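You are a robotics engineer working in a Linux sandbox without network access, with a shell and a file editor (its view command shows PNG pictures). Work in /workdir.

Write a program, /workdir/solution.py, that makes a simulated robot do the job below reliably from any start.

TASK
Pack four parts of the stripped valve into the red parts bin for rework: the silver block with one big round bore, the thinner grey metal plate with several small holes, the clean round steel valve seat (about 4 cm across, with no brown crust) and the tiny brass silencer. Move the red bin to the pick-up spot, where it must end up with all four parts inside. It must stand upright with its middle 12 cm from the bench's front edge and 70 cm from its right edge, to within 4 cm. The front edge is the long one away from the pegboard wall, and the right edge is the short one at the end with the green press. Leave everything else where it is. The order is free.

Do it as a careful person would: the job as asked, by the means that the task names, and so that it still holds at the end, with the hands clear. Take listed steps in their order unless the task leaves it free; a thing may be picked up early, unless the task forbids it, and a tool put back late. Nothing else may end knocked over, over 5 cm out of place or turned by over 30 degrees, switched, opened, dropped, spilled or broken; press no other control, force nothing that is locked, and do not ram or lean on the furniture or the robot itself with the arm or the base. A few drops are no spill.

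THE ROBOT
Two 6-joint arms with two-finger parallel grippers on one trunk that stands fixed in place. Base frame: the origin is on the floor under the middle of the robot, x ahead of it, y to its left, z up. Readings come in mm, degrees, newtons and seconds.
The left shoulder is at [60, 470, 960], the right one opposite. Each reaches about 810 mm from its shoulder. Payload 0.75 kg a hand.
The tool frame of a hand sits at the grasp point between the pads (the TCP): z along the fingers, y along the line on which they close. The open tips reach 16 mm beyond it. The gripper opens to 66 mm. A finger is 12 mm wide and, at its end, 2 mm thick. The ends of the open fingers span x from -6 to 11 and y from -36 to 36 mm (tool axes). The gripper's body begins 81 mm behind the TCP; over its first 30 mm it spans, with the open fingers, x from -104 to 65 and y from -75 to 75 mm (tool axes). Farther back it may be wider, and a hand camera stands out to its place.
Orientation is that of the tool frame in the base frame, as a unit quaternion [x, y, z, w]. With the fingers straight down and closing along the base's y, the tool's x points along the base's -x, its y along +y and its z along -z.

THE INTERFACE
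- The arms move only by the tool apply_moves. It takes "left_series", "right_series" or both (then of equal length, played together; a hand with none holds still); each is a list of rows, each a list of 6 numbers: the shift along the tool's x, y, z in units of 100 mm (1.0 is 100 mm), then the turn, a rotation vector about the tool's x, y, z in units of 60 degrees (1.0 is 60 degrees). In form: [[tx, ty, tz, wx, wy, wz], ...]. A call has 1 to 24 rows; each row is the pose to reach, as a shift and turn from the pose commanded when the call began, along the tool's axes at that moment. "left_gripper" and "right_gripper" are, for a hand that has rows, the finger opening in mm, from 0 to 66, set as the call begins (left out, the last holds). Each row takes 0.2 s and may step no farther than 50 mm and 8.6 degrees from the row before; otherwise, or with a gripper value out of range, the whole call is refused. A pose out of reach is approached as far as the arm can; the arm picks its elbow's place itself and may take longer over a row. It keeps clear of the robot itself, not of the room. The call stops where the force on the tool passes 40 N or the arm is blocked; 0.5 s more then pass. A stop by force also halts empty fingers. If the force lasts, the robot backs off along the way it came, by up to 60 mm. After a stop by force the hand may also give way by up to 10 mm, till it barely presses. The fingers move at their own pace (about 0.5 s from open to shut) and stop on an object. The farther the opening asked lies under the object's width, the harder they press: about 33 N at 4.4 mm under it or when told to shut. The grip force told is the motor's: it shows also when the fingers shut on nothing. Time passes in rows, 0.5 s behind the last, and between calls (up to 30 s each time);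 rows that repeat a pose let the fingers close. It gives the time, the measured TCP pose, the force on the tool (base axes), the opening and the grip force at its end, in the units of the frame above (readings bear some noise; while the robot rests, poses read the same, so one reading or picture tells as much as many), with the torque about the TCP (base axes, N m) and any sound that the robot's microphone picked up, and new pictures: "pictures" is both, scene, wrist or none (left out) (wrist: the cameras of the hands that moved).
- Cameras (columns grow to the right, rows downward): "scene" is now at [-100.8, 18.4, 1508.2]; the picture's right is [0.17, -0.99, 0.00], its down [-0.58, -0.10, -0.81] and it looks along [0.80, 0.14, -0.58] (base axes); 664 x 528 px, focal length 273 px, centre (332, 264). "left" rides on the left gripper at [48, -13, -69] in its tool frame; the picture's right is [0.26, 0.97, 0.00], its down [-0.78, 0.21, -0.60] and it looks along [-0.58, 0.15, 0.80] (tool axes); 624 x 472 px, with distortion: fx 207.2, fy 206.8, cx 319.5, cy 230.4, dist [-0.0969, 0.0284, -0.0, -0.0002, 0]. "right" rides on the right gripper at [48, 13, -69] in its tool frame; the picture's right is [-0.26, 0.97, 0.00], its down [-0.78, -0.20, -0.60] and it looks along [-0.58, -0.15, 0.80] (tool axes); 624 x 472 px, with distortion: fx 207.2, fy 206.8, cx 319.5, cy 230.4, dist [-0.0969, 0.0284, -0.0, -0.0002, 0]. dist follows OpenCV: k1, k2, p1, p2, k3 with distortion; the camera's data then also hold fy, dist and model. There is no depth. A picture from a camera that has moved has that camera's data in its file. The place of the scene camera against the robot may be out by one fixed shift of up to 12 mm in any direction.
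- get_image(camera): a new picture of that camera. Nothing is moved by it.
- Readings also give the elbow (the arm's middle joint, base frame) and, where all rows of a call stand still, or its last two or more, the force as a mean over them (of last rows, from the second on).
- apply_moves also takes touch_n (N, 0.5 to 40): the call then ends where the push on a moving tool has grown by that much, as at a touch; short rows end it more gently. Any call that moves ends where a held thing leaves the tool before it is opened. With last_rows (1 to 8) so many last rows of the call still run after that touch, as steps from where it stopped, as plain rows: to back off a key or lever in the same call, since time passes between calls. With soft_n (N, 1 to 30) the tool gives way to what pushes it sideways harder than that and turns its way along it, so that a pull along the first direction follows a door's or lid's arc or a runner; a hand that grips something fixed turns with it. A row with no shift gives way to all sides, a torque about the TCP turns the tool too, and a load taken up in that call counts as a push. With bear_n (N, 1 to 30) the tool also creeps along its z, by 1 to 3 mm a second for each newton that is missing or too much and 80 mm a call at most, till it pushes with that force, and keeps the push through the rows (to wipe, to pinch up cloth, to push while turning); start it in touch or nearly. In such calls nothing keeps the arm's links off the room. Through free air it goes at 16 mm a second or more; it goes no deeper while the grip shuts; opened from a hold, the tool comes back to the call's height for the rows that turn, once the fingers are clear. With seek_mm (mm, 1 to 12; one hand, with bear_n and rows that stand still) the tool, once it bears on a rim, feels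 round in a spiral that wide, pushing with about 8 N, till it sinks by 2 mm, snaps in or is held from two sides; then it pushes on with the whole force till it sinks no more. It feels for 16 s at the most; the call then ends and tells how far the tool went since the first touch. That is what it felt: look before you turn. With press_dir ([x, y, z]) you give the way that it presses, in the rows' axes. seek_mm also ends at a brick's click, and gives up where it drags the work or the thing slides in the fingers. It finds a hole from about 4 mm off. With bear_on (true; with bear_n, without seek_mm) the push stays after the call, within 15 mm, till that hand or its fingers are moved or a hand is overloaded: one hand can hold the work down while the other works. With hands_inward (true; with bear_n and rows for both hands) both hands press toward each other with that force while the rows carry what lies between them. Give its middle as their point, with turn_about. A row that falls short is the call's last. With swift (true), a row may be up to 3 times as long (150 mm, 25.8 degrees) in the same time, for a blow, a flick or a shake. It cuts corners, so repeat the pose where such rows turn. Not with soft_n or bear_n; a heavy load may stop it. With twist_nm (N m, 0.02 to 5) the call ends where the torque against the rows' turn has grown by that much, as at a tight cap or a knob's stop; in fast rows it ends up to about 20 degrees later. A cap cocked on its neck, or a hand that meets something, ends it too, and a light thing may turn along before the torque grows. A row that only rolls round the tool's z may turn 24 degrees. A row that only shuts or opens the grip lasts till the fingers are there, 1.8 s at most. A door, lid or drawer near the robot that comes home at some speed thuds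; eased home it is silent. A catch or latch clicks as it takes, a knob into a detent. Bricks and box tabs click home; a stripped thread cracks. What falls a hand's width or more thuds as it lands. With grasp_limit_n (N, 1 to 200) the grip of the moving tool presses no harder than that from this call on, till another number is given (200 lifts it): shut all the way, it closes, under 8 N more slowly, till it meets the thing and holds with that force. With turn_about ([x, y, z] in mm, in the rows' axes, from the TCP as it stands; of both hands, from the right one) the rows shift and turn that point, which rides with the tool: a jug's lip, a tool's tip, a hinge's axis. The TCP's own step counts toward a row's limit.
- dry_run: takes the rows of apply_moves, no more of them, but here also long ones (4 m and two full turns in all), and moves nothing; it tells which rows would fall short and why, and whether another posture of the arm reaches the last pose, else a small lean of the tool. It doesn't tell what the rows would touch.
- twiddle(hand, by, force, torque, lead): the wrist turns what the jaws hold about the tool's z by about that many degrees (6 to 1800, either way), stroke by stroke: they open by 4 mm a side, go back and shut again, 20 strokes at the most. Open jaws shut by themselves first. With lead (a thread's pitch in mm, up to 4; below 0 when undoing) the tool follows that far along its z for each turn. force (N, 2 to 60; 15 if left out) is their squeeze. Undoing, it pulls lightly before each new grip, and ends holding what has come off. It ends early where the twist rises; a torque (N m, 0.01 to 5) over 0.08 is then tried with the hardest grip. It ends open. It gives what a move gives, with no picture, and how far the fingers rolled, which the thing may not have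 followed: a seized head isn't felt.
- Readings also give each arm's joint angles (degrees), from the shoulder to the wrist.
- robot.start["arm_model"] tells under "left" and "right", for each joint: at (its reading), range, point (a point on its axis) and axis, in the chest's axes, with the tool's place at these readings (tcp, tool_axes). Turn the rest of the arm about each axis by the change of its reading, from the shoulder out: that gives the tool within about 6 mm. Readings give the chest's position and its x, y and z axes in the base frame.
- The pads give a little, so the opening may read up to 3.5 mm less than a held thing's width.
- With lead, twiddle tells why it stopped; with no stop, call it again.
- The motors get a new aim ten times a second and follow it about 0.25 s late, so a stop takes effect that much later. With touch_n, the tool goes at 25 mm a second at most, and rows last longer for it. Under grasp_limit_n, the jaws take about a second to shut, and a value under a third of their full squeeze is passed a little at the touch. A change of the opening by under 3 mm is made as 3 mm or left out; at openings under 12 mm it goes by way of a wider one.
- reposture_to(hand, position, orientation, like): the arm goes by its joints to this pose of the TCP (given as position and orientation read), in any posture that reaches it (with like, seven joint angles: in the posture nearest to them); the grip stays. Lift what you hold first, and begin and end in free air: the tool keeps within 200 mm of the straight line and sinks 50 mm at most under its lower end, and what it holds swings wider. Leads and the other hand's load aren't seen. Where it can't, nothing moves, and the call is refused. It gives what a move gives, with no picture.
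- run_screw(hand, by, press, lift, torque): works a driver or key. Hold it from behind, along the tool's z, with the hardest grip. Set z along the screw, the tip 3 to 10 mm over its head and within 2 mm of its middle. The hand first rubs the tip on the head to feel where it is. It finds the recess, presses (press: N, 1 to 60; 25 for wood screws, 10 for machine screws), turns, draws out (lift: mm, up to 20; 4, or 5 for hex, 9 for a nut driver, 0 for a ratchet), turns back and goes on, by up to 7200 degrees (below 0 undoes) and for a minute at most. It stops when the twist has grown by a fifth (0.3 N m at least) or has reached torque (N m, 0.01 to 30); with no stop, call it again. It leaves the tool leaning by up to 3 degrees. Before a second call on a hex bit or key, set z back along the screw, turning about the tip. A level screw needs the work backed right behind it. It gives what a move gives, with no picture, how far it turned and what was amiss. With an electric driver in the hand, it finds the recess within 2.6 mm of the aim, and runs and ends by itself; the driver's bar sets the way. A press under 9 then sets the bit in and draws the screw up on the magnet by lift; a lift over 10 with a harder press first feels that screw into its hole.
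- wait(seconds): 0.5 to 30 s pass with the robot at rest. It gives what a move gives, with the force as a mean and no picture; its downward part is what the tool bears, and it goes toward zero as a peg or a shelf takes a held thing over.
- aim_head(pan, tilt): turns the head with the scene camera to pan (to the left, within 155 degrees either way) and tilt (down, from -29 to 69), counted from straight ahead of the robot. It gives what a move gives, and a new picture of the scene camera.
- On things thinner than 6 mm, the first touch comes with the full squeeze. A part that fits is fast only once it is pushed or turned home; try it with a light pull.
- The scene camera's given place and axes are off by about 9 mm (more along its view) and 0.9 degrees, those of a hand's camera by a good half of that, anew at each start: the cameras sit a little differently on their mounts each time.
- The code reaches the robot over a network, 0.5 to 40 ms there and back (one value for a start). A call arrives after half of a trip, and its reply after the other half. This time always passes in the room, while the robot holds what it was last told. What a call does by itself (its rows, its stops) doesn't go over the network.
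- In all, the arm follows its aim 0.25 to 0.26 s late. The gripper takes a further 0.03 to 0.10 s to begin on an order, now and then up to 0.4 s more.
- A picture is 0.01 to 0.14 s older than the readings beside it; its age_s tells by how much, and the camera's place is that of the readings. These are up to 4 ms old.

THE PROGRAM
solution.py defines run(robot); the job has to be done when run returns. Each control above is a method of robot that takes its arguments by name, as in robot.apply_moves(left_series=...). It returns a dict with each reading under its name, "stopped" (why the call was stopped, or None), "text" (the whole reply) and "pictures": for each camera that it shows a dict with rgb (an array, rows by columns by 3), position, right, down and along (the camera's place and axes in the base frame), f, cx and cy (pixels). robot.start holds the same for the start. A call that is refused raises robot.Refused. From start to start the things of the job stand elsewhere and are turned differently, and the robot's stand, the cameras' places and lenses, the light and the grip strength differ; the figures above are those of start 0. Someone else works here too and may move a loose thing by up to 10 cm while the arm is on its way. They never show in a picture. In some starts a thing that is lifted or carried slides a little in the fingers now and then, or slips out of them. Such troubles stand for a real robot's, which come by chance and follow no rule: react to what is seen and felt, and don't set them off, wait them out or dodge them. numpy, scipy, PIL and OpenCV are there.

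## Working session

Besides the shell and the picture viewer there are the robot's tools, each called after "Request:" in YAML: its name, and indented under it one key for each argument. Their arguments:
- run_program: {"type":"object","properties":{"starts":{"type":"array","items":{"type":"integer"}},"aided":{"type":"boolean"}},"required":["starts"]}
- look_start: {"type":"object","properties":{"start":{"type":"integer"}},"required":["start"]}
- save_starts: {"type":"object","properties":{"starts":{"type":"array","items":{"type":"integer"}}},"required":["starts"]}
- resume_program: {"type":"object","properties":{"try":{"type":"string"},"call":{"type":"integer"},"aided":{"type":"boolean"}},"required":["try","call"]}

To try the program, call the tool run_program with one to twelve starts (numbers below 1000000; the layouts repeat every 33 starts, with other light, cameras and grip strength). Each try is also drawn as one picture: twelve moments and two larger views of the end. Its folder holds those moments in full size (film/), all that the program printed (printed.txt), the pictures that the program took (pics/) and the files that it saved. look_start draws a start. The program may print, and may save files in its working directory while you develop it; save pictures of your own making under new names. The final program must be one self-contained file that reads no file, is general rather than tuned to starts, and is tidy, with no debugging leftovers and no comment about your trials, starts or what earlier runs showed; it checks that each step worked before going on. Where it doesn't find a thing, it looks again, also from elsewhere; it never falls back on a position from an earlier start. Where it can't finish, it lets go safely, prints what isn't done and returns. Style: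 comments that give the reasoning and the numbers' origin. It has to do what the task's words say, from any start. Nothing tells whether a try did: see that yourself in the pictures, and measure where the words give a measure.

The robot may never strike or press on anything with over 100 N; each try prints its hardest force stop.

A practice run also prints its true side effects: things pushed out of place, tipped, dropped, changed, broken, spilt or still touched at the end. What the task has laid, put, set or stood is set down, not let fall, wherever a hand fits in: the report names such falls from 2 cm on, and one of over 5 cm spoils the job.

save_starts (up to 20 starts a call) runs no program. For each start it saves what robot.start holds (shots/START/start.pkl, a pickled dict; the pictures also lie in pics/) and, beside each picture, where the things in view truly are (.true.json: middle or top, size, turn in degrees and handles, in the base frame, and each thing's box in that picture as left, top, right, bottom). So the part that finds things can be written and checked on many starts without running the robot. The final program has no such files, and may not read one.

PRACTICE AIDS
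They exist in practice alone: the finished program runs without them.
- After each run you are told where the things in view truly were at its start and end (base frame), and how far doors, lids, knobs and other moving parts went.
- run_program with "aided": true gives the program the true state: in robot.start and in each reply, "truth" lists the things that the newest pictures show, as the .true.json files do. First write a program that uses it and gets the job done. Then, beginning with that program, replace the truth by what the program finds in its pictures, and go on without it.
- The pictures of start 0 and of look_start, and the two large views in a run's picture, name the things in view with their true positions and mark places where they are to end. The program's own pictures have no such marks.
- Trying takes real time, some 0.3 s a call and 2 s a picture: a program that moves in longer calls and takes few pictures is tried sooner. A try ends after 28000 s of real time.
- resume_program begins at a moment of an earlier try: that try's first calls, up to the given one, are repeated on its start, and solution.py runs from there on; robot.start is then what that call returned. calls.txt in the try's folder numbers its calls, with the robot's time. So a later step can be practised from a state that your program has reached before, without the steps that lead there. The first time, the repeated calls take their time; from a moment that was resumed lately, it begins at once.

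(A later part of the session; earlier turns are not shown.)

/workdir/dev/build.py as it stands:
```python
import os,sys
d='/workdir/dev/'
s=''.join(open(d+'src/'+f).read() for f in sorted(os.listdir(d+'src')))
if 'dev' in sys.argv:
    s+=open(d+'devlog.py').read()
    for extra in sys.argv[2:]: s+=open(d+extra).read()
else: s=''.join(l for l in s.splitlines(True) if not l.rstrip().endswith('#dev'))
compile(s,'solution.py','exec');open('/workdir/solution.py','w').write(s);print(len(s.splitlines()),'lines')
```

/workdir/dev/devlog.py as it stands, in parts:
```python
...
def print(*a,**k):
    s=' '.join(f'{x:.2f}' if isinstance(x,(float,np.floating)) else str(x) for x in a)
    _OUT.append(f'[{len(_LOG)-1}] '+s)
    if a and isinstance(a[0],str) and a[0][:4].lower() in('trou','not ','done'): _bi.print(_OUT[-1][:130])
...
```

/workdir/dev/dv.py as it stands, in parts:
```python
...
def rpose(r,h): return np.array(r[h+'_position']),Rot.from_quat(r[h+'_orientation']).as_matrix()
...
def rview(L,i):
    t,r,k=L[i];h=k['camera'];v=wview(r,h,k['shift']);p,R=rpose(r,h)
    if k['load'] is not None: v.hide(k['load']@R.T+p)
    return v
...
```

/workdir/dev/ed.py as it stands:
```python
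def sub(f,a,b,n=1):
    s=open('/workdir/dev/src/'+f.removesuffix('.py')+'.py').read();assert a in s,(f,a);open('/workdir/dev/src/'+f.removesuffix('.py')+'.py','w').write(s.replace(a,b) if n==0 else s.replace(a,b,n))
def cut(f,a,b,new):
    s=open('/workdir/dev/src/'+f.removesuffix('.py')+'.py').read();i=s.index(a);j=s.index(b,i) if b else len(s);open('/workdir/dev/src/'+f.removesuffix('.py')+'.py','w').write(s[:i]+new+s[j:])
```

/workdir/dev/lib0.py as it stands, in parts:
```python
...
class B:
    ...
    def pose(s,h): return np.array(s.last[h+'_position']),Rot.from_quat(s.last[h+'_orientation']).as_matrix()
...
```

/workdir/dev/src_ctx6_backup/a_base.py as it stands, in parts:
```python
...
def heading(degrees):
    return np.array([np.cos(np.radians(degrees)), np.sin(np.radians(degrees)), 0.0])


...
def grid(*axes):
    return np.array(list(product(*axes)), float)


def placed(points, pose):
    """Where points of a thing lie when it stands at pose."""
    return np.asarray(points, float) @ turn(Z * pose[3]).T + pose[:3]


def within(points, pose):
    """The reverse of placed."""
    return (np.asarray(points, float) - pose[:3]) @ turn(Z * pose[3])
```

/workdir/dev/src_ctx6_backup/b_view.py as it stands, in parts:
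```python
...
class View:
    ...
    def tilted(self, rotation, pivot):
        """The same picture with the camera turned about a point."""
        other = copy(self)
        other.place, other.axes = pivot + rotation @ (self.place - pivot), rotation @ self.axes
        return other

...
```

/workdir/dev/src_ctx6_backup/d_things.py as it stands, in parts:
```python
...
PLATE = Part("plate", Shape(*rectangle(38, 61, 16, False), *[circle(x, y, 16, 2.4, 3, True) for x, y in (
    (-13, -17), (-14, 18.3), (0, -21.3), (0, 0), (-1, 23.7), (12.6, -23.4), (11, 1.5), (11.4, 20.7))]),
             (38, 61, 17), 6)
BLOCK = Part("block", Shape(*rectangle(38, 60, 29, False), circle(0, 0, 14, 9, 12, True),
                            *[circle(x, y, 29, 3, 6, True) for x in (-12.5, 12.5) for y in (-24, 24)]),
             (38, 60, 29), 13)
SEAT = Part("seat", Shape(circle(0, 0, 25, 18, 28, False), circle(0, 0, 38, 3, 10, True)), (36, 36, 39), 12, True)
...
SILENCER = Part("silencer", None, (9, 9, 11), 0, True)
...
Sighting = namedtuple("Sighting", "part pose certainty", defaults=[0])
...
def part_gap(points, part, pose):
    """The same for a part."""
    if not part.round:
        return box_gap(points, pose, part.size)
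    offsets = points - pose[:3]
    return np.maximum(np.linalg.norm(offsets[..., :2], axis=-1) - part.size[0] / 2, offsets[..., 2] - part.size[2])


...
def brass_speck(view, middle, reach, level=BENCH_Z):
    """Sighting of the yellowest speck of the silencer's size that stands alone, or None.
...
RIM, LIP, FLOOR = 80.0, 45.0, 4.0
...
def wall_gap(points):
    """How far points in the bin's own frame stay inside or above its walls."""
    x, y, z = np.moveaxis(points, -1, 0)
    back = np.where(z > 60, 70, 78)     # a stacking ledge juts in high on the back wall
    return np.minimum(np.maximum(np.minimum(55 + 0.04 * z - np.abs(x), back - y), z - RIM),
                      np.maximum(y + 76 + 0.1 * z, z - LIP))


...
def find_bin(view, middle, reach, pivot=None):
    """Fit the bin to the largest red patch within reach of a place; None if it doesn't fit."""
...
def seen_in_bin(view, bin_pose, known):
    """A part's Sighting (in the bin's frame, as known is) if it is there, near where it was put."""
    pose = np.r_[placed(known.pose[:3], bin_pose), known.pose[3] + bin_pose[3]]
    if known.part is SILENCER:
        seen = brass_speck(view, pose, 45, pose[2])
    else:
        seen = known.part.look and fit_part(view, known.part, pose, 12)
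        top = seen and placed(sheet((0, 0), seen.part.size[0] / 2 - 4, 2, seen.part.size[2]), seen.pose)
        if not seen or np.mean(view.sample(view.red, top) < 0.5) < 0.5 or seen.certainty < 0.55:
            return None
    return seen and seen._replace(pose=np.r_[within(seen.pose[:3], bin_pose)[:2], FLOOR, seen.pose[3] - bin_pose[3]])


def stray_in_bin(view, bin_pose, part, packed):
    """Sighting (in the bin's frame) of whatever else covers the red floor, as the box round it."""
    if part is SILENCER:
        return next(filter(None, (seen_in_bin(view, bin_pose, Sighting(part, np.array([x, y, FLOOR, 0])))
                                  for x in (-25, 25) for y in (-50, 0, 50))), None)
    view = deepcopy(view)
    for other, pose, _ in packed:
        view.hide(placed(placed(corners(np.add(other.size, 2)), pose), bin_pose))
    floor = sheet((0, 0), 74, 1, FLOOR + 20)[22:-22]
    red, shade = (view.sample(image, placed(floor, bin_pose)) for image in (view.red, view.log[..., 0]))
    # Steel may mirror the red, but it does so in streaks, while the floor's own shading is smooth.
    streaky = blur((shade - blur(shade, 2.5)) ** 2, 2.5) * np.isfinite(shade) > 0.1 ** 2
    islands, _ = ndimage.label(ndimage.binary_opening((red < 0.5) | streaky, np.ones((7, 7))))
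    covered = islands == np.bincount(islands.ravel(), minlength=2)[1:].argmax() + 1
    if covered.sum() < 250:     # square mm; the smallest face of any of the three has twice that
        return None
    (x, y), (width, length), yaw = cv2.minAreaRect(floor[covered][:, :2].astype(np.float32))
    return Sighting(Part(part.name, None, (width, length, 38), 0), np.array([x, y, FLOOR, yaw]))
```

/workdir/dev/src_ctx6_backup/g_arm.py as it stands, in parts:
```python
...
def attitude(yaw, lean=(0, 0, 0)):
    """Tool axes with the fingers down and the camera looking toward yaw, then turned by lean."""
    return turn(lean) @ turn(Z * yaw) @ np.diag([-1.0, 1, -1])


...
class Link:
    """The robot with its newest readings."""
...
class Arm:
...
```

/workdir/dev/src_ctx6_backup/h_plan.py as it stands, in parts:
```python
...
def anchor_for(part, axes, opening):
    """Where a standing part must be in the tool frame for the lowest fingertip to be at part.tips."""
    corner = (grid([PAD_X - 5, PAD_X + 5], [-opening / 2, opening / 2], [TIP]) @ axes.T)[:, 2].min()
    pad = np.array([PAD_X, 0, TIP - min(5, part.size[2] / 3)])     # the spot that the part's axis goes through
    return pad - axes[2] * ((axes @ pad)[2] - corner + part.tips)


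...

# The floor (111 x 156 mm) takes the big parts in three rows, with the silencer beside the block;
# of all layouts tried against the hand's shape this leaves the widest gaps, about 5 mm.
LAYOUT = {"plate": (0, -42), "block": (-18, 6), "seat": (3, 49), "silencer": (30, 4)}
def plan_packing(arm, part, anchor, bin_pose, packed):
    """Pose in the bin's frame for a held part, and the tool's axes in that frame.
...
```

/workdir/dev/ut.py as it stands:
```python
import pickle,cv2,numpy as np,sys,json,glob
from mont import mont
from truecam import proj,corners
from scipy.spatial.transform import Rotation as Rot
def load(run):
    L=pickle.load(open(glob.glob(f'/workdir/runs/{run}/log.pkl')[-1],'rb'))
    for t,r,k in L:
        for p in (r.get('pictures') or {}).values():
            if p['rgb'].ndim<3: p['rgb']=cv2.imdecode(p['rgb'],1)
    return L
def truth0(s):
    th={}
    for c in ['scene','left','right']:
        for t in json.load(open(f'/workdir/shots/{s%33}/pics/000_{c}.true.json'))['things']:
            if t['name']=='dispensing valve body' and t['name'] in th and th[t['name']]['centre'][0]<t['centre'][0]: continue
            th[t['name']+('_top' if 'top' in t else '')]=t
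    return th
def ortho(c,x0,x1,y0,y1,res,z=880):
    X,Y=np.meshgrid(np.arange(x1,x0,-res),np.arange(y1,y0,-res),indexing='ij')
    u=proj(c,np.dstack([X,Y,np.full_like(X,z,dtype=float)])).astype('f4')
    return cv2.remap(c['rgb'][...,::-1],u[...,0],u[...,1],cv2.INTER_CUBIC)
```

```bash
cd /workdir/dev; cat > t_sil_old.py <<'E'
from dv import *
import time
# every look into the bin with the silencer packed: narrow search against wide search
for d in sorted(glob.glob('/workdir/runs/02[1-5]*/log.pkl')):
    run=d.split('/')[-2];L=load(run);out=[]
    for i,x in enumerate(L):
        if not x[0].endswith('inspect_bin/view_of/look'): continue
        k=x[2]
        if i==0: print(k.keys())
        v=rview(L,i);h=k['camera'];p,_=rpose(x[1],h)
        fit=find_bin(v,k['bin'],120,p)
        if fit is None: continue
        v=v.tilted(fit.tilt,p)
        res=[]
        for sx in (-25,25):
            for sy in (-50,0,50):
                s=brass_speck(v,placed([sx,sy,FLOOR],fit.pose),45,fit.pose[2]+FLOOR)
                if s: res.append(tuple(np.rint(within(s.pose[:3],fit.pose)[:2]).astype(int).tolist()))
        out.append((i,sorted(set(res))))
    print(run,out,flush=True)
E
timeout 570 python t_sil_old.py
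```

```text
021_start35 [(26, []), (68, []), (72, []), (111, []), (164, [(31, 4)]), (166, [(31, 4)]), (280, [(32, 8)]), (375, [(32, 8)]), (468, [(32, 8), (33, 8)]), (473, [(33, 8)]), (510, [(33, 7)])]
021_start44 [(89, [(30, 7)]), (93, [(33, 7)]), (142, [(32, 6)]), (146, [(29, 6)]), (187, [(29, 6)]), (290, [(30, 8)]), (383, [(29, 8)]), (490, [(29, 8)]), (495, [(29, 7)]), (531, [(31, 8)])]
021_start63 [(22, []), (63, []), (123, [(32, 0)]), (125, [(32, 0)]), (169, [(32, -1)]), (334, [(29, 1)]), (338, [(32, -1)]), (380, [(31, -1)]), (842, [(28, 1)]), (846, [(32, -1)]), (890, [(31, -1)]), (1259, [(27, 0)]), (1263, [(31, -1)]), (1305, [(31, -1)]), (1441, [(26, -1)]), (1445, [(31, -1)]), (1487, [(31, -2)]), (2000, [(26, -1)])]
022_start36 [(26, []), (70, []), (106, [(45, 26)]), (108, [(46, 27)]), (150, [(47, 26)]), (219, [(47, 26)]), (295, [(47, 26)]), (367, [(48, 26), (49, 26)]), (372, [(48, 26)]), (408, [(46, 25)])]
022_start40 [(52, [(18, 7), (19, 7)]), (56, [(18, 5)]), (99, [(18, 5)]), (103, [(17, 7)]), (142, [(18, 6), (18, 7)]), (214, [(17, 7), (18, 7)]), (285, [(18, 6)]), (357, []), (362, []), (397, [])]
022_start63 [(22, []), (65, []), (112, [(46, -12)]), (114, [(45, -12)]), (158, [(46, -13)]), (230, [(46, -12)]), (300, [(47, -11)]), (417, [(47, -11)]), (534, [(46, -12)])]
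023_start31 [(28, []), (72, []), (127, [(29, 6)]), (129, [(29, 6)]), (172, [(30, 6)]), (278, [(30, 6)]), (377, [(29, 6)]), (500, [(29, 6)]), (538, [(30, 7)]), (576, [(30, 7)]), (610, [(29, 6)])]
023_start64 [(28, []), (38, []), (40, []), (80, []), (137, [(27, 7)]), (139, [(28, 6)]), (179, [(27, 7)]), (279, [(27, 6)]), (371, [(27, 6)]), (469, [(27, 6)])]
023_start67 [(22, []), (64, []), (117, [(30, 1)]), (205, [(30, 2)]), (322, [(29, 2)]), (422, [(29, 2)])]
023_start71 [(28, []), (69, []), (142, [(29, 6)]), (144, [(29, 6)]), (183, [(29, 6)]), (282, [(29, 7)]), (381, [(28, 7)]), (479, [(29, 7)])]
023_start72 [(26, []), (67, []), (119, [(30, 2)]), (121, [(30, 2)]), (160, [(30, 2)]), (258, [(30, 2)]), (351, [(30, 2)]), (496, [(29, 2)])]
023_start74 [(24, []), (63, []), (122, [(25, 4)]), (124, [(25, 4)]), (163, [(34, 7)]), (258, [(34, 8)]), (355, [(34, 8)]), (475, [(34, 8)])]
023_start76 [(22, []), (64, []), (117, [(33, 2)]), (119, [(32, 2)]), (157, [(32, 2)]), (252, [(31, 2)]), (348, [(31, 2)]), (505, [(31, 2)]), (569, [(31, 2)])]
023_start79 [(28, []), (69, []), (124, [(25, 1)]), (126, [(24, 1)]), (167, [(23, 2)]), (255, [(24, -5)]), (350, [(24, -6)]), (451, [(23, -6)])]
023_start81 [(26, []), (66, []), (123, [(27, 5)]), (125, [(27, 5)]), (164, [(28, 5)]), (256, [(28, 7)]), (353, [(27, 7), (27, 8)]), (449, [(28, 8)])]
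023_start83 [(26, []), (66, []), (118, [(27, 2)]), (206, [(28, 3)]), (302, [(28, 3)]), (465, [(26, 3)])]
023_start85 [(40, []), (49, []), (51, []), (89, []), (140, [(32, 2)]), (142, [(34, 1)]), (180, [(32, 2)]), (275, [(31, 3)]), (371, [(31, 2)]), (471, [(31, 3)])]
023_start96 [(24, []), (65, []), (69, []), (93, []), (135, []), (198, [(25, 3)]), (200, [(24, 3)]), (239, [(24, 2)]), (332, [(24, 2)]), (428, [(24, 2)]), (534, [(24, 2)])]
024_start101 [(24, []), (67, []), (118, [(29, 4)]), (120, [(30, 4)]), (159, [(28, 5)]), (249, [(28, 6)]), (356, [(28, 7)]), (456, [(27, 6)])]
024_start103 [(26, []), (67, []), (125, [(28, 6)]), (127, [(28, 6)]), (168, [(28, 6)]), (259, [(28, 6)]), (352, [(27, 5), (27, 6)]), (447, [(27, 6), (28, 6)])]
024_start111 [(28, []), (71, []), (124, [(26, 9)]), (126, [(25, 9)]), (165, [(26, 9), (27, 9)]), (256, [(27, 7)]), (403, [(27, 7)]), (532, [(26, 7)]), (537, [(26, 7)]), (572, [(27, 7)])]
024_start113 [(24, []), (34, []), (36, []), (79, []), (136, [(27, 8)]), (138, [(27, 8)]), (178, [(27, 8)]), (275, [(28, 8)]), (372, [(29, 8)]), (470, [(29, 8)])]
024_start115 [(84, [(29, 12)]), (86, [(29, 12)]), (127, [(27, 10)]), (221, [(27, 8)]), (315, [(27, 9)]), (415, [(27, 8)])]
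024_start31 [(28, []), (70, []), (125, [(28, 6)]), (127, [(28, 6)]), (166, [(29, 6)]), (261, [(29, 6)]), (354, [(29, 7)]), (454, [(29, 7)])]
024_start76 [(22, []), (64, []), (110, []), (149, []), (200, [(27, 4)]), (202, [(28, 3)]), (241, [(27, 3)]), (329, [(26, 4)]), (444, [(27, 4)]), (540, [(27, 4)])]
024_start99 [(30, []), (72, []), (125, [(32, 5)]), (216, [(32, 5)]), (311, [(32, 6)]), (407, [(31, 5)])]
025_start119 [(28, []), (68, []), (123, [(31, 7)]), (125, [(32, 7)]), (164, [(19, -48)]), (259, []), (355, []), (500, [])]
025_start120 [(26, []), (67, []), (121, [(28, 8)]), (123, [(28, 8)]), (162, [(28, 7)]), (251, [(28, 8)]), (347, [(27, 8)]), (472, [(27, 8)])]
```

```bash
cd /workdir/dev; python - <<'E'
from ed import *
sub('d_things','''    if known.part is SILENCER:
        seen = brass_speck(view, pose, 45, pose[2])
''','''    if known.part is SILENCER:      # when the bin is moved it may roll anywhere on the floor
        spots = [pose, *placed(grid([-25, 25], [-50, 0, 50], [FLOOR]), bin_pose)]
        seen = next(filter(None, (brass_speck(view, spot, 45, pose[2]) for spot in spots)), None)
''')
cut('d_things','''        return next(filter(None, (seen_in_bin(view''','''    view = deepcopy(view)''','''        return seen_in_bin(view, bin_pose, Sighting(part, np.array([0, 0, FLOOR, 0])))
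''')
sub('h_plan','''# The floor (111 x 156 mm) takes the big parts in three rows, with the silencer beside the block;
# of all layouts tried against the hand's shape this leaves the widest gaps, about 5 mm.''','''# The floor (111 x 156 mm) takes the big parts in three rows, with the silencer beside the block.
# Reckoned against the hand's shape, this layout leaves the widest gaps, about 5 mm.''')
E
tail -c 200 src/d_things.py | cat -A | tail -4; head -3 src/e_hand.py | cat -A; for f in src/*.py; do echo $f; tail -3 $f | cat -A | cut -c1-40; done; sed -n 250,285p src/d_things.py
```

```text
turn None$
    (x, y), (width, length), yaw = cv2.minAreaRect(floor[covered][:, :2].astype(np.float32))$
    return Sighting(Part(part.name, None, (width, length, 38), 0), np.array([x, y, FLOOR, yaw]))$
$
# ------------------------------------------------------------------ the hand$
$
src/a_base.py
    """The reverse of placed."""$
    return (np.asarray(points, float) - 
$
src/b_view.py
    weight = cv2.GaussianBlur(known, (0,
    return cv2.GaussianBlur(np.nan_to_nu
$
src/c_shape.py
    return ([line((s * w, -l, z), (s * w
            + [line((-w, s * l, z), (w, 
$
src/d_things.py
        return None$
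    (x, y), (width, length), yaw = cv2.m
    return Sighting(Part(part.name, None
src/e_hand.py
            edges.append(line(start, end
    return Shape(*edges)$
$
src/f_bench.py
        """Distances from the front edge
        return within(points, self.corne
$
src/g_arm.py
        if fit > self.camera_fit:$
            self.camera_shift, self.came
$
src/h_plan.py
        if arm.reaches(place + 25 * Z, a
            yield 0.2 * abs(lean) + 0.15
$
src/i_job.py
    job.attempt(job.put_down)$
    job.attempt(lambda: job.use(None))$
    print(job.report())$
    return best if best.misfit < BAD_FIT else None


def seen_in_bin(view, bin_pose, known):
    """A part's Sighting (in the bin's frame, as known is) if it is there, near where it was put."""
    pose = np.r_[placed(known.pose[:3], bin_pose), known.pose[3] + bin_pose[3]]
    if known.part is SILENCER:      # when the bin is moved it may roll anywhere on the floor
        spots = [pose, *placed(grid([-25, 25], [-50, 0, 50], [FLOOR]), bin_pose)]
        seen = next(filter(None, (brass_speck(view, spot, 45, pose[2]) for spot in spots)), None)
    else:
        seen = known.part.look and fit_part(view, known.part, pose, 12)
        top = seen and placed(sheet((0, 0), seen.part.size[0] / 2 - 4, 2, seen.part.size[2]), seen.pose)
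        if not seen or np.mean(view.sample(view.red, top) < 0.5) < 0.5 or seen.certainty < 0.55:
            return None
    return seen and seen._replace(pose=np.r_[within(seen.pose[:3], bin_pose)[:2], FLOOR, seen.pose[3] - bin_pose[3]])


def stray_in_bin(view, bin_pose, part, packed):
    """Sighting (in the bin's frame) of whatever else covers the red floor, as the box round it."""
    if part is SILENCER:
        return seen_in_bin(view, bin_pose, Sighting(part, np.array([0, 0, FLOOR, 0])))
    view = deepcopy(view)
    for other, pose, _ in packed:
        view.hide(placed(placed(corners(np.add(other.size, 2)), pose), bin_pose))
    floor = sheet((0, 0), 74, 1, FLOOR + 20)[22:-22]
    red, shade = (view.sample(image, placed(floor, bin_pose)) for image in (view.red, view.log[..., 0]))
    # Steel may mirror the red, but it does so in streaks, while the floor's own shading is smooth.
    streaky = blur((shade - blur(shade, 2.5)) ** 2, 2.5) * np.isfinite(shade) > 0.1 ** 2
    islands, _ = ndimage.label(ndimage.binary_opening((red < 0.5) | streaky, np.ones((7, 7))))
    covered = islands == np.bincount(islands.ravel(), minlength=2)[1:].argmax() + 1
    if covered.sum() < 250:     # square mm; the smallest face of any of the three has twice that
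        return None
    (x, y), (width, length), yaw = cv2.minAreaRect(floor[covered][:, :2].astype(np.float32))
    return Sighting(Part(part.name, None, (width, length, 38), 0), np.array([x, y, FLOOR, yaw]))
```

```bash
cd /workdir/dev; echo >> src/d_things.py; cat > t_sil_new.py <<'E'
from dv import *
L=load('025_start119');i=164
k=L[i][2];v=rview(L,i);p,_=rpose(L[i][1],k['camera'])
fit=find_bin(v,k['bin'],120,p);v=v.tilted(fit.tilt,p)
s=seen_in_bin(v,fit.pose,Sighting(SILENCER,np.array([31,7,FLOOR,0.])));print(s.pose)
print(stray_in_bin(v,fit.pose,SILENCER,[]).pose)
class R: start=L[0][1]
arm=Arm(Link(R),'right')
# silencer anywhere on the floor: are the three big parts still given room?
worst=[]
for sx in (-45,-20,0,19,45):
  for sy in (-70,-48,-20,0,25,50,70):
    packed=[Sighting(SILENCER,np.array([sx,sy,FLOOR,0.]))];gs=[]
    for part in (PLATE,BLOCK,SEAT):
        anchor=anchor_for(part,attitude(0),part.size[0]+18)
        spot,ax=plan_packing(arm,part,anchor,fit.pose,packed)
        if part.round: body=np.array([heading(a)*r*part.size[0]+3*Z for a in range(0,360,10) for r in (0,.1,.2,.3,.4,.5)])
        else: body=grid(np.linspace(-.5,.5,20)*part.size[0],np.linspace(-.5,.5,30)*part.size[1],[3])
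        b=placed(body,spot)
        gs.append(min([wall_gap(b).min()]+[part_gap(b,o,q).min() for o,q,_ in packed]))
        packed.append(Sighting(part,spot))
    print(sx,sy,np.round(gs,1),[tuple(x.pose[[0,1,3]].astype(int).tolist()) for x in packed[1:]])
E
python t_sil_new.py
```

```text
[  19.1  -48.4    4.  -304.9]
[  19.1  -48.4    4.  -304.9]
-45 -70 [12.6  7.3  3. ] [(0, -42, 90), (-18, 6, 90), (3, 46, 180)]
-45 -48 [10.   7.3  3. ] [(0, -42, 90), (-18, 6, 90), (3, 46, 180)]
-45 -20 [10.3  2.6  3. ] [(0, -42, 90), (-18, 6, 90), (3, 46, 180)]
-45 0 [15.7  4.6  3. ] [(0, -42, 90), (-6, 6, 90), (3, 46, 180)]
-45 25 [15.7  4.5  3. ] [(0, -42, 90), (-6, 6, 90), (3, 46, 180)]
-45 50 [15.7  7.3  3. ] [(0, -42, 90), (-18, 6, 90), (3, 46, 180)]
-45 70 [15.7  7.3  3. ] [(0, -42, 90), (-18, 6, 90), (3, 46, 180)]
-20 -70 [4.5 7.3 3. ] [(0, -42, 90), (-18, 6, 90), (3, 46, 180)]
-20 -48 [4.5 4.  3. ] [(0, -20, 90), (-18, 22, 90), (33, 22, 90)]
-20 -20 [0.5 2.6 3. ] [(0, -44, 90), (-18, 6, 90), (3, 46, 180)]
-20 0 [15.7  3.6  1. ] [(0, -42, 90), (18, 10, 90), (3, 48, 180)]
-20 25 [15.7  1.5  5. ] [(0, -42, 90), (-15, 0, 90), (3, 42, 180)]
-20 50 [15.7  7.3  3. ] [(0, -42, 90), (-18, 6, 90), (6, 46, 180)]
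-20 70 [15.7  7.3  3. ] [(0, -42, 90), (-18, 6, 90), (3, 46, 180)]
0 -70 [4.6 7.3 3. ] [(0, -42, 90), (-18, 6, 90), (3, 46, 180)]
0 -48 [4.5 4.  3. ] [(9, -20, 90), (-18, 22, 90), (33, 22, 90)]
0 -20 [2.6 2.5 3. ] [(0, -46, 90), (-18, 6, 90), (3, 46, 180)]
0 0 [15.7 -3.4  3. ] [(0, -42, 90), (-18, 6, 90), (3, 46, 180)]
0 25 [15.7  1.5  3.2] [(0, -42, 90), (-18, 0, 90), (33, 20, 90)]
0 50 [15.7  7.3  3. ] [(0, -42, 90), (-18, 6, 90), (33, 20, 90)]
0 70 [15.7  7.3  3. ] [(0, -42, 90), (-18, 6, 90), (9, 46, 180)]
19 -70 [4.6 7.3 3. ] [(0, -42, 90), (-18, 6, 90), (3, 46, 180)]
19 -48 [4.6 4.  3. ] [(0, -20, 90), (-18, 22, 90), (33, 22, 90)]
19 -20 [0.6 5.4 3. ] [(0, -44, 90), (-18, 6, 90), (3, 46, 180)]
19 0 [15.7  2.6  3. ] [(0, -42, 90), (-18, 6, 90), (3, 46, 180)]
19 25 [15.7  2.5  3. ] [(0, -42, 90), (-18, 6, 90), (3, 46, 180)]
19 50 [15.7  7.3  2.8] [(0, -42, 90), (-18, 6, 90), (-6, 46, 180)]
19 70 [15.7  7.3  3. ] [(0, -42, 90), (-18, 6, 90), (3, 46, 180)]
45 -70 [12.6  7.3  3. ] [(0, -42, 90), (-18, 6, 90), (3, 46, 180)]
45 -48 [10.   7.3  3. ] [(0, -42, 90), (-18, 6, 90), (3, 46, 180)]
45 -20 [10.3  7.3  3. ] [(0, -42, 90), (-18, 6, 90), (3, 46, 180)]
45 0 [15.7  7.3  3. ] [(0, -42, 90), (-18, 6, 90), (3, 46, 180)]
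45 25 [15.7  7.3  3. ] [(0, -42, 90), (-18, 6, 90), (3, 46, 180)]
45 50 [15.7  7.3  3. ] [(0, -42, 90), (-18, 6, 90), (3, 46, 180)]
45 70 [15.7  7.3  3. ] [(0, -42, 90), (-18, 6, 90), (3, 46, 180)]
```

```bash
cd /workdir/dev; python build.py; cd ..; python -m pyflakes solution.py 2>&1 | head; awk 'length>120' solution.py | wc -l; grep -n "#dev\|truth\|open(\|pickle" solution.py; python -c "import solution" && cp solution.py dev/clean_v1.py; md5sum solution.py
```

```text
1476 lines
python3.13: No module named pyflakes
0
0a4da9d20beaf7e69439347309a06898  solution.py
```

Request:
run_program:
  starts: [200,201,202,203,204,205,206,207,208,209,210,211]

```text
start 200: the program ran to its end; ended at 551 s after 453 calls; force stops 0; side effects: none; picture: runs/026_start200/film.png
truly, at the start (base frame, mm): valve seat middle [456.0, 121.0, 899.0], turned -92.0 degrees; rework bin top [393.0, -7.0, 884.0], turned 6.0 degrees; cylinder block middle [304.0, 171.0, 894.0], turned 173.0 degrees; manifold plate middle [391.0, 348.0, 888.0], turned 163.0 degrees; rework bin middle [393.0, -7.0, 920.0], turned 6.0 degrees; workbench top top [580.0, 100.0, 880.0], turned -90.0 degrees; dust cap middle [555.0, -205.0, 948.0], turned -86.0 degrees; dispensing valve body middle [554.0, -205.0, 916.0], turned -86.0 degrees; dust cap middle [650.0, -210.0, 948.0], turned -97.0 degrees; gland nut middle [603.0, 214.0, 891.0], turned to 0.0 degrees (shut 0.0, open 360.0)
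truly, at the end (base frame, mm): valve seat middle [367.0, -197.0, 903.0], turned -77.0 degrees; rework bin top [366.0, -241.0, 884.0], turned 5.0 degrees; cylinder block middle [349.0, -236.0, 898.0], turned 95.0 degrees; manifold plate middle [372.0, -281.0, 892.0], turned 96.0 degrees; rework bin middle [366.0, -241.0, 920.0], turned 5.0 degrees; workbench top top [580.0, 100.0, 880.0], turned -90.0 degrees; test record slip middle [325.0, -766.0, 881.0], its own corners [[275.0, -732.0, 880.0], [275.0, -800.0, 880.0], [375.0, -800.0, 880.0], [375.0, -732.0, 880.0]], 100% lying open; test record slip middle [329.0, -838.0, 881.0], its own corners [[279.0, -804.0, 880.0], [279.0, -872.0, 880.0], [379.0, -872.0, 880.0], [379.0, -804.0, 880.0]], 100% lying open; blue rag middle [379.0, -593.0, 881.0], its own corners [[241.0, -476.0, 881.0], [257.0, -714.0, 881.0], [500.0, -702.0, 881.0], [485.0, -464.0, 882.0]], 100% lying open; ink pad middle [435.0, -795.0, 886.0], turned -88.0 degrees; test record slip middle [325.0, -910.0, 881.0], its own corners [[275.0, -876.0, 880.0], [275.0, -944.0, 881.0], [375.0, -944.0, 880.0], [375.0, -876.0, 880.0]], 100% lying open; rubber stamp middle [440.0, -895.0, 918.0], turned -90.0 degrees; stem guide block middle [545.0, -730.0, 895.0], turned -82.0 degrees; solenoid coil middle [540.0, 575.0, 895.0], turned -80.0 degrees; stem guide block middle [540.0, -815.0, 895.0], turned -96.0 degrees; cross screwdriver middle [555.0, -570.0, 895.0], turned 86.0 degrees
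truly, parts that move: gland nut turns from 0 (shut) to 360 (open) degrees: 0 at the start, 0 to 0 on the way, 0 at the end; vice jaw slides from 0 (shut) to 80 (open) mm: 0 at the start, 0 to 0 on the way, 0 at the end; parts scale tare button slides from 0 (shut) to 2 (open) mm: -0 at the start, -0 to -0 on the way, -0 at the end; bronze bush slides from 0 (shut) to 10 (open) mm: 0 at the start, 0 to 0 on the way, 0 at the end; measure button slides from 0 (shut) to 3 (open) mm: -0 at the start, -0 to -0 on the way, -0 at the end; coil tester switch turns from -25 (shut) to 25 (open) degrees: -25 at the start, -25 to -25 on the way, -25 at the end; vice screw bar turns from 0 (shut) to 200 (open) degrees: 0 at the start, 0 to 0 on the way, 0 at the end; clamp pad slides from 0 (shut) to 3 (open) mm: -0 at the start, -0 to -0 on the way, -0 at the end
Trouble: the silencer is no longer under the hand
Done: the full bin is at the pick-up spot.

start 201: the program ran to its end; ended at 544 s after 441 calls; force stops 0; side effects: none; picture: runs/026_start201/film.png
truly, at the start (base frame, mm): valve seat middle [464.0, 106.0, 899.0], turned 93.0 degrees; rework bin top [486.0, -3.0, 884.0], turned -97.0 degrees; cylinder block middle [503.0, 164.0, 894.0], turned 93.0 degrees; manifold plate middle [452.0, 305.0, 888.0], turned 10.0 degrees; rework bin middle [486.0, -3.0, 920.0], turned -97.0 degrees; workbench top top [630.0, 100.0, 880.0], turned -90.0 degrees; dust cap middle [605.0, -205.0, 948.0], turned -86.0 degrees; dispensing valve body middle [604.0, -205.0, 916.0], turned -86.0 degrees
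truly, at the end (base frame, mm): valve seat middle [447.0, -245.0, 903.0], turned 21.0 degrees; rework bin top [406.0, -245.0, 884.0], turned -92.0 degrees; cylinder block middle [409.0, -224.0, 898.0], turned 180.0 degrees; manifold plate middle [360.0, -244.0, 892.0], turned 7.0 degrees; rework bin middle [406.0, -245.0, 920.0], turned -92.0 degrees; workbench top top [630.0, 100.0, 880.0], turned -90.0 degrees; test record slip middle [375.0, -766.0, 881.0], its own corners [[325.0, -732.0, 880.0], [325.0, -800.0, 880.0], [425.0, -800.0, 880.0], [425.0, -732.0, 880.0]], 100% lying open; test record slip middle [379.0, -838.0, 881.0], its own corners [[329.0, -804.0, 880.0], [329.0, -872.0, 880.0], [429.0, -872.0, 880.0], [429.0, -804.0, 880.0]], 100% lying open; blue rag middle [429.0, -593.0, 881.0], its own corners [[291.0, -476.0, 881.0], [307.0, -714.0, 881.0], [550.0, -702.0, 881.0], [535.0, -464.0, 882.0]], 100% lying open; test record slip middle [375.0, -910.0, 881.0], its own corners [[325.0, -876.0, 880.0], [325.0, -944.0, 881.0], [425.0, -944.0, 880.0], [425.0, -876.0, 880.0]], 100% lying open; ink pad middle [485.0, -795.0, 886.0], turned -88.0 degrees; rubber stamp middle [490.0, -895.0, 918.0], turned -90.0 degrees
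truly, parts that move: vice jaw slides from 0 (shut) to 80 (open) mm: 0 at the start, 0 to 0 on the way, 0 at the end; coil tester switch turns from -25 (shut) to 25 (open) degrees: -25 at the start, -25 to -25 on the way, -25 at the end; gland nut turns from 0 (shut) to 360 (open) degrees: 0 at the start, 0 to 0 on the way, 0 at the end; measure button slides from 0 (shut) to 3 (open) mm: -0 at the start, -0 to -0 on the way, -0 at the end; gauge lifting lever turns from 0 (shut) to 48 (open) degrees: -0 at the start, -0 to -0 on the way, -0 at the end; clamp pad slides from 0 (shut) to 3 (open) mm: -0 at the start, -0 to -0 on the way, -0 at the end; clamp bar turns from -3 (shut) to 90 (open) degrees: 82 at the start, 82 to 82 on the way, 82 at the end; top tool cabinet drawer slides from 0 (shut) to 475 (open) mm: 0 at the start, 0 to 0 on the way, 0 at the end
Done: the full bin is at the pick-up spot.

start 202: the program ran to its end; ended at 542 s after 445 calls; force stops 0; side effects: none; picture: runs/026_start202/film.png
truly, at the start (base frame, mm): valve seat middle [415.0, 159.0, 899.0], turned 110.0 degrees; rework bin top [291.0, -41.0, 884.0], turned -18.0 degrees; brass silencer middle [396.0, -168.0, 886.0], turned -88.0 degrees; cylinder block middle [274.0, 257.0, 894.0], turned 46.0 degrees; manifold plate middle [436.0, 305.0, 888.0], turned 43.0 degrees; rework bin middle [291.0, -41.0, 920.0], turned -18.0 degrees; workbench top top [530.0, 150.0, 880.0], turned -90.0 degrees; dust cap middle [505.0, -155.0, 948.0], turned -86.0 degrees; dispensing valve body middle [504.0, -155.0, 916.0], turned -86.0 degrees; dust cap middle [600.0, -160.0, 948.0], turned -97.0 degrees; dispensing valve body middle [599.0, -160.0, 916.0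], turned -97.0 degrees; gland nut middle [553.0, 264.0, 891.0], turned to 0.0 degrees (shut 0.0, open 360.0); hex key middle [495.0, -320.0, 881.0], turned -85.0 degrees; coil connector middle [559.0, 287.0, 891.0], turned -88.0 degrees
truly, at the end (base frame, mm): valve seat middle [334.0, -154.0, 903.0], turned 94.0 degrees; rework bin top [323.0, -200.0, 884.0], turned -16.0 degrees; cylinder block middle [306.0, -191.0, 898.0], turned -105.0 degrees; manifold plate middle [311.0, -239.0, 892.0], turned -103.0 degrees; rework bin middle [323.0, -200.0, 920.0], turned -16.0 degrees; workbench top top [530.0, 150.0, 880.0], turned -90.0 degrees; test record slip middle [275.0, -716.0, 881.0], its own corners [[225.0, -682.0, 880.0], [225.0, -750.0, 880.0], [325.0, -750.0, 880.0], [325.0, -682.0, 880.0]], 100% lying open; test record slip middle [279.0, -788.0, 881.0], its own corners [[229.0, -754.0, 880.0], [229.0, -822.0, 880.0], [329.0, -822.0, 880.0], [329.0, -754.0, 880.0]], 100% lying open; ink pad middle [385.0, -745.0, 886.0], turned -88.0 degrees; blue rag middle [329.0, -543.0, 881.0], its own corners [[191.0, -426.0, 881.0], [207.0, -664.0, 881.0], [450.0, -652.0, 881.0], [435.0, -414.0, 882.0]], 100% lying open; test record slip middle [275.0, -860.0, 881.0], its own corners [[225.0, -826.0, 880.0], [225.0, -894.0, 881.0], [325.0, -894.0, 880.0], [325.0, -826.0, 880.0]], 100% lying open; rubber stamp middle [390.0, -845.0, 918.0], turned -90.0 degrees; parts scale tare button middle [479.0, 755.0, 899.0], slid to -0.0 (shut 0.0, open 2.0); solenoid coil middle [490.0, 625.0, 895.0], turned -80.0 degrees; stem guide block middle [495.0, -680.0, 895.0], turned -82.0 degrees; stem guide block middle [490.0, -765.0, 895.0], turned -96.0 degrees
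truly, parts that move: gland nut turns from 0 (shut) to 360 (open) degrees: 0 at the start, 0 to 0 on the way, 0 at the end; vice jaw slides from 0 (shut) to 80 (open) mm: 0 at the start, 0 to 0 on the way, 0 at the end; vice screw bar turns from 0 (shut) to 200 (open) degrees: 0 at the start, 0 to 0 on the way, 0 at the end; clamp pad slides from 0 (shut) to 3 (open) mm: -0 at the start, -0 to -0 on the way, -0 at the end; coil tester switch turns from -25 (shut) to 25 (open) degrees: -25 at the start, -25 to -25 on the way, -25 at the end; bronze bush slides from 0 (shut) to 10 (open) mm: 0 at the start, 0 to 0 on the way, 0 at the end; parts scale tare button slides from 0 (shut) to 2 (open) mm: -0 at the start, -0 to -0 on the way, -0 at the end; measure button slides from 0 (shut) to 3 (open) mm: -0 at the start, -0 to -0 on the way, -0 at the end
Done: the full bin is at the pick-up spot.

start 203: the program ran to its end; ended at 613 s after 501 calls; force stops 0; side effects: none; picture: runs/026_start203/film.png
truly, at the start (base frame, mm): valve seat middle [415.0, 171.0, 899.0], turned -9.0 degrees; rework bin top [336.0, -3.0, 884.0], turned 97.0 degrees; brass silencer middle [356.0, -247.0, 886.0], turned 6.0 degrees; cylinder block middle [355.0, 131.0, 894.0], turned 166.0 degrees; manifold plate middle [284.0, 303.0, 888.0], turned 115.0 degrees; rework bin middle [336.0, -3.0, 920.0], turned 97.0 degrees; workbench top top [530.0, 100.0, 880.0], turned -90.0 degrees; dust cap middle [505.0, -205.0, 948.0], turned -86.0 degrees; dispensing valve body middle [504.0, -205.0, 916.0], turned -86.0 degrees; gland nut middle [553.0, 214.0, 891.0], turned to 0.0 degrees (shut 0.0, open 360.0); dust cap middle [600.0, -210.0, 948.0], turned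 -97.0 degrees; coil connector middle [560.0, 237.0, 891.0], turned -88.0 degrees; dispensing valve body middle [599.0, -210.0, 916.0], turned -97.0 degrees; measure button middle [515.0, 405.0, 918.0], slid to -0.0 (shut 0.0, open 3.0); grease brush middle [550.0, 335.0, 883.0], turned 2.0 degrees; solenoid valve middle [615.0, 233.0, 891.0], turned -88.0 degrees
truly, at the end (base frame, mm): valve seat middle [269.0, -242.0, 903.0], turned 92.0 degrees; rework bin top [313.0, -239.0, 884.0], turned 94.0 degrees; cylinder block middle [311.0, -262.0, 898.0], turned 3.0 degrees; manifold plate middle [362.0, -231.0, 892.0], turned 19.0 degrees; rework bin middle [313.0, -239.0, 920.0], turned 94.0 degrees; workbench top top [530.0, 100.0, 880.0], turned -90.0 degrees; test record slip middle [275.0, -766.0, 881.0], its own corners [[225.0, -732.0, 880.0], [225.0, -800.0, 880.0], [325.0, -800.0, 880.0], [325.0, -732.0, 880.0]], 100% lying open; blue rag middle [329.0, -593.0, 881.0], its own corners [[191.0, -476.0, 881.0], [207.0, -714.0, 881.0], [450.0, -702.0, 881.0], [435.0, -464.0, 882.0]], 100% lying open; test record slip middle [279.0, -838.0, 881.0], its own corners [[229.0, -804.0, 880.0], [229.0, -872.0, 880.0], [329.0, -872.0, 880.0], [329.0, -804.0, 880.0]], 100% lying open; ink pad middle [385.0, -795.0, 886.0], turned -88.0 degrees; test record slip middle [275.0, -910.0, 881.0], its own corners [[225.0, -876.0, 880.0], [225.0, -944.0, 881.0], [325.0, -944.0, 880.0], [325.0, -876.0, 880.0]], 100% lying open; rubber stamp middle [390.0, -895.0, 918.0], turned -90.0 degrees; stem guide block middle [495.0, -730.0, 895.0], turned -82.0 degrees; bronze bush middle [490.0, -815.0, 912.0], slid to 0.0 (shut 0.0, open 10.0); solenoid coil middle [490.0, 575.0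, 895.0], turned -80.0 degrees; stem guide block middle [490.0, -815.0, 895.0], turned -96.0 degrees
truly, parts that move: gland nut turns from 0 (shut) to 360 (open) degrees: 0 at the start, 0 to 0 on the way, 0 at the end; measure button slides from 0 (shut) to 3 (open) mm: -0 at the start, -0 to -0 on the way, -0 at the end; vice jaw slides from 0 (shut) to 80 (open) mm: 0 at the start, 0 to 0 on the way, 0 at the end; parts scale tare button slides from 0 (shut) to 2 (open) mm: -0 at the start, -0 to -0 on the way, -0 at the end; coil tester switch turns from -25 (shut) to 25 (open) degrees: -25 at the start, -25 to -25 on the way, -25 at the end; bronze bush slides from 0 (shut) to 10 (open) mm: 0 at the start, 0 to 0 on the way, 0 at the end; clamp pad slides from 0 (shut) to 3 (open) mm: -0 at the start, -0 to -0 on the way, -0 at the end; vice screw bar turns from 0 (shut) to 200 (open) degrees: 0 at the start, 0 to 0 on the way, 0 at the end
Trouble: the plate is no longer under the hand
Done: the full bin is at the pick-up spot.

start 204: the program ran to its end; ended at 597 s after 480 calls; force stops 0; side effects: none; picture: runs/026_start204/film.png
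truly, at the start (base frame, mm): valve seat middle [426.0, 71.0, 899.0], turned -155.0 degrees; rework bin top [426.0, -63.0, 884.0], turned 96.0 degrees; cylinder block middle [299.0, 56.0, 894.0], turned -84.0 degrees; manifold plate middle [362.0, 300.0, 888.0], turned -27.0 degrees; rework bin middle [426.0, -63.0, 920.0], turned 96.0 degrees; workbench top top [580.0, 50.0, 880.0], turned -90.0 degrees; dust cap middle [555.0, -255.0, 948.0], turned -86.0 degrees; dispensing valve body middle [554.0, -255.0, 916.0], turned -86.0 degrees; gland nut middle [603.0, 164.0, 891.0], turned to 0.0 degrees (shut 0.0, open 360.0); coil connector middle [609.0, 187.0, 891.0], turned -88.0 degrees
truly, at the end (base frame, mm): valve seat middle [327.0, -292.0, 903.0], turned -50.0 degrees; rework bin top [372.0, -292.0, 884.0], turned 98.0 degrees; cylinder block middle [369.0, -310.0, 898.0], turned -171.0 degrees; manifold plate middle [413.0, -285.0, 892.0], turned 13.0 degrees; rework bin middle [372.0, -292.0, 920.0], turned 98.0 degrees; workbench top top [580.0, 50.0, 880.0], turned -90.0 degrees; test record slip middle [325.0, -816.0, 881.0], its own corners [[275.0, -782.0, 880.0], [275.0, -850.0, 880.0], [375.0, -850.0, 880.0], [375.0, -782.0, 880.0]], 100% lying open; blue rag middle [379.0, -643.0, 881.0], its own corners [[241.0, -526.0, 881.0], [257.0, -764.0, 881.0], [500.0, -752.0, 881.0], [485.0, -514.0, 882.0]], 100% lying open; test record slip middle [329.0, -888.0, 881.0], its own corners [[279.0, -854.0, 880.0], [279.0, -922.0, 880.0], [379.0, -922.0, 880.0], [379.0, -854.0, 880.0]], 100% lying open; ink pad middle [435.0, -845.0, 886.0], turned -88.0 degrees; test record slip middle [325.0, -960.0, 881.0], its own corners [[275.0, -926.0, 880.0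], [275.0, -994.0, 881.0], [375.0, -994.0, 880.0], [375.0, -926.0, 880.0]], 100% lying open; rubber stamp middle [440.0, -945.0, 918.0], turned -90.0 degrees; stem guide block middle [545.0, -780.0, 895.0], turned -82.0 degrees; cross screwdriver middle [555.0, -620.0, 895.0], turned 86.0 degrees; solenoid coil middle [540.0, 525.0, 895.0], turned -80.0 degrees
truly, parts that move: gland nut turns from 0 (shut) to 360 (open) degrees: 0 at the start, 0 to 0 on the way, 0 at the end; vice jaw slides from 0 (shut) to 80 (open) mm: 0 at the start, 0 to 0 on the way, 0 at the end; parts scale tare button slides from 0 (shut) to 2 (open) mm: -0 at the start, -0 to -0 on the way, -0 at the end; bronze bush slides from 0 (shut) to 10 (open) mm: 0 at the start, 0 to 0 on the way, 0 at the end; coil tester switch turns from -25 (shut) to 25 (open) degrees: -25 at the start, -25 to -25 on the way, -25 at the end; measure button slides from 0 (shut) to 3 (open) mm: -0 at the start, -0 to -0 on the way, -0 at the end; gauge lifting lever turns from 0 (shut) to 48 (open) degrees: -0 at the start, -0 to -0 on the way, -0 at the end; clamp pad slides from 0 (shut) to 3 (open) mm: -0 at the start, -0 to -0 on the way, -0 at the end
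Trouble: stopped in row 7 (right hand): the held thing left the tool; the commanded pose is now the measured one
Done: the full bin is at the pick-up spot.

start 205: the program ran to its end; ended at 655 s after 558 calls; force stops 0; side effects: none; picture: runs/026_start205/film.png
truly, at the start (base frame, mm): valve seat middle [377.0, 91.0, 899.0], turned 159.0 degrees; rework bin top [371.0, -71.0, 884.0], turned -40.0 degrees; cylinder block middle [376.0, 170.0, 894.0], turned -29.0 degrees; manifold plate middle [459.0, 175.0, 888.0], turned 163.0 degrees; rework bin middle [371.0, -71.0, 920.0], turned -40.0 degrees; workbench top top [580.0, 50.0, 880.0], turned -90.0 degrees; dust cap middle [555.0, -255.0, 948.0], turned -86.0 degrees; dispensing valve body middle [554.0, -255.0, 916.0], turned -86.0 degrees; gland nut middle [603.0, 164.0, 891.0], turned to 0.0 degrees (shut 0.0, open 360.0); coil connector middle [609.0, 187.0, 891.0], turned -88.0 degrees
truly, at the end (base frame, mm): valve seat middle [411.0, -256.0, 904.0], turned 95.0 degrees; cylinder block middle [352.0, -276.0, 898.0], turned -133.0 degrees; manifold plate middle [335.0, -324.0, 892.0], turned 49.0 degrees; rework bin middle [364.0, -295.0, 920.0], turned -43.0 degrees; workbench top top [580.0, 50.0, 880.0], turned -90.0 degrees; test record slip middle [325.0, -816.0, 881.0], its own corners [[275.0, -782.0, 880.0], [275.0, -850.0, 880.0], [375.0, -850.0, 880.0], [375.0, -782.0, 880.0]], 100% lying open; blue rag middle [379.0, -643.0, 881.0], its own corners [[241.0, -526.0, 881.0], [257.0, -764.0, 881.0], [500.0, -752.0, 881.0], [485.0, -514.0, 882.0]], 100% lying open; test record slip middle [329.0, -888.0, 881.0], its own corners [[279.0, -854.0, 880.0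], [279.0, -922.0, 880.0], [379.0, -922.0, 880.0], [379.0, -854.0, 880.0]], 100% lying open; ink pad middle [435.0, -845.0, 886.0], turned -88.0 degrees; test record slip middle [325.0, -960.0, 881.0], its own corners [[275.0, -926.0, 880.0], [275.0, -994.0, 881.0], [375.0, -994.0, 880.0], [375.0, -926.0, 880.0]], 100% lying open; rubber stamp middle [440.0, -945.0, 918.0], turned -90.0 degrees; stem guide block middle [545.0, -780.0, 895.0], turned -82.0 degrees; cross screwdriver middle [555.0, -620.0, 895.0], turned 86.0 degrees; bronze bush middle [540.0, -865.0, 912.0], slid to 0.0 (shut 0.0, open 10.0)
truly, parts that move: gland nut turns from 0 (shut) to 360 (open) degrees: 0 at the start, 0 to 0 on the way, 0 at the end; vice jaw slides from 0 (shut) to 80 (open) mm: 0 at the start, 0 to 0 on the way, 0 at the end; parts scale tare button slides from 0 (shut) to 2 (open) mm: -0 at the start, -0 to -0 on the way, -0 at the end; bronze bush slides from 0 (shut) to 10 (open) mm: 0 at the start, 0 to 0 on the way, 0 at the end; coil tester switch turns from -25 (shut) to 25 (open) degrees: -25 at the start, -25 to -25 on the way, -25 at the end; vice screw bar turns from 0 (shut) to 200 (open) degrees: 0 at the start, 0 to 0 on the way, 0 at the end; clamp pad slides from 0 (shut) to 3 (open) mm: -0 at the start, -0 to -0 on the way, -0 at the end; clamp bar turns from -3 (shut) to 90 (open) degrees: 82 at the start, 82 to 82 on the way, 82 at the end
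Trouble: the bin is no longer under the hand
Trouble: stopped in row 5 (right hand): the held thing left the tool; the commanded pose is now the measured one
Trouble: the seat is no longer under the hand
Trouble: the seat is no longer under the hand
Done: the full bin is at the pick-up spot.

start 206: the program ran to its end; ended at 591 s after 496 calls; force stops 0; side effects: none; picture: runs/026_start206/film.png
truly, at the start (base frame, mm): valve seat middle [422.0, 49.0, 899.0], turned -167.0 degrees; rework bin top [326.0, -168.0, 884.0], turned 160.0 degrees; brass silencer middle [466.0, -165.0, 886.0], turned 19.0 degrees; cylinder block middle [255.0, 167.0, 894.0], turned -30.0 degrees; manifold plate middle [368.0, 165.0, 888.0], turned 11.0 degrees; rework bin middle [326.0, -168.0, 920.0], turned 160.0 degrees; workbench top top [530.0, 50.0, 880.0], turned -90.0 degrees; dust cap middle [505.0, -255.0, 948.0], turned -86.0 degrees; dispensing valve body middle [504.0, -255.0, 916.0], turned -86.0 degrees; coil tester switch middle [478.0, 425.0, 892.0], turned to -25.0 degrees (shut -25.0, open 25.0); solenoid coil middle [490.0, 525.0, 895.0], turned -80.0 degrees; measure button middle [515.0, 355.0, 918.0], slid to -0.0 (shut 0.0, open 3.0); dust cap middle [600.0, -260.0, 948.0], turned -97.0 degrees; coil tester middle [535.0, 394.0, 902.0], turned -90.0 degrees; solenoid coil middle [545.0, 530.0, 895.0], turned -98.0 degrees; parts scale tare button middle [479.0, 655.0, 899.0], slid to -0.0 (shut 0.0, open 2.0)
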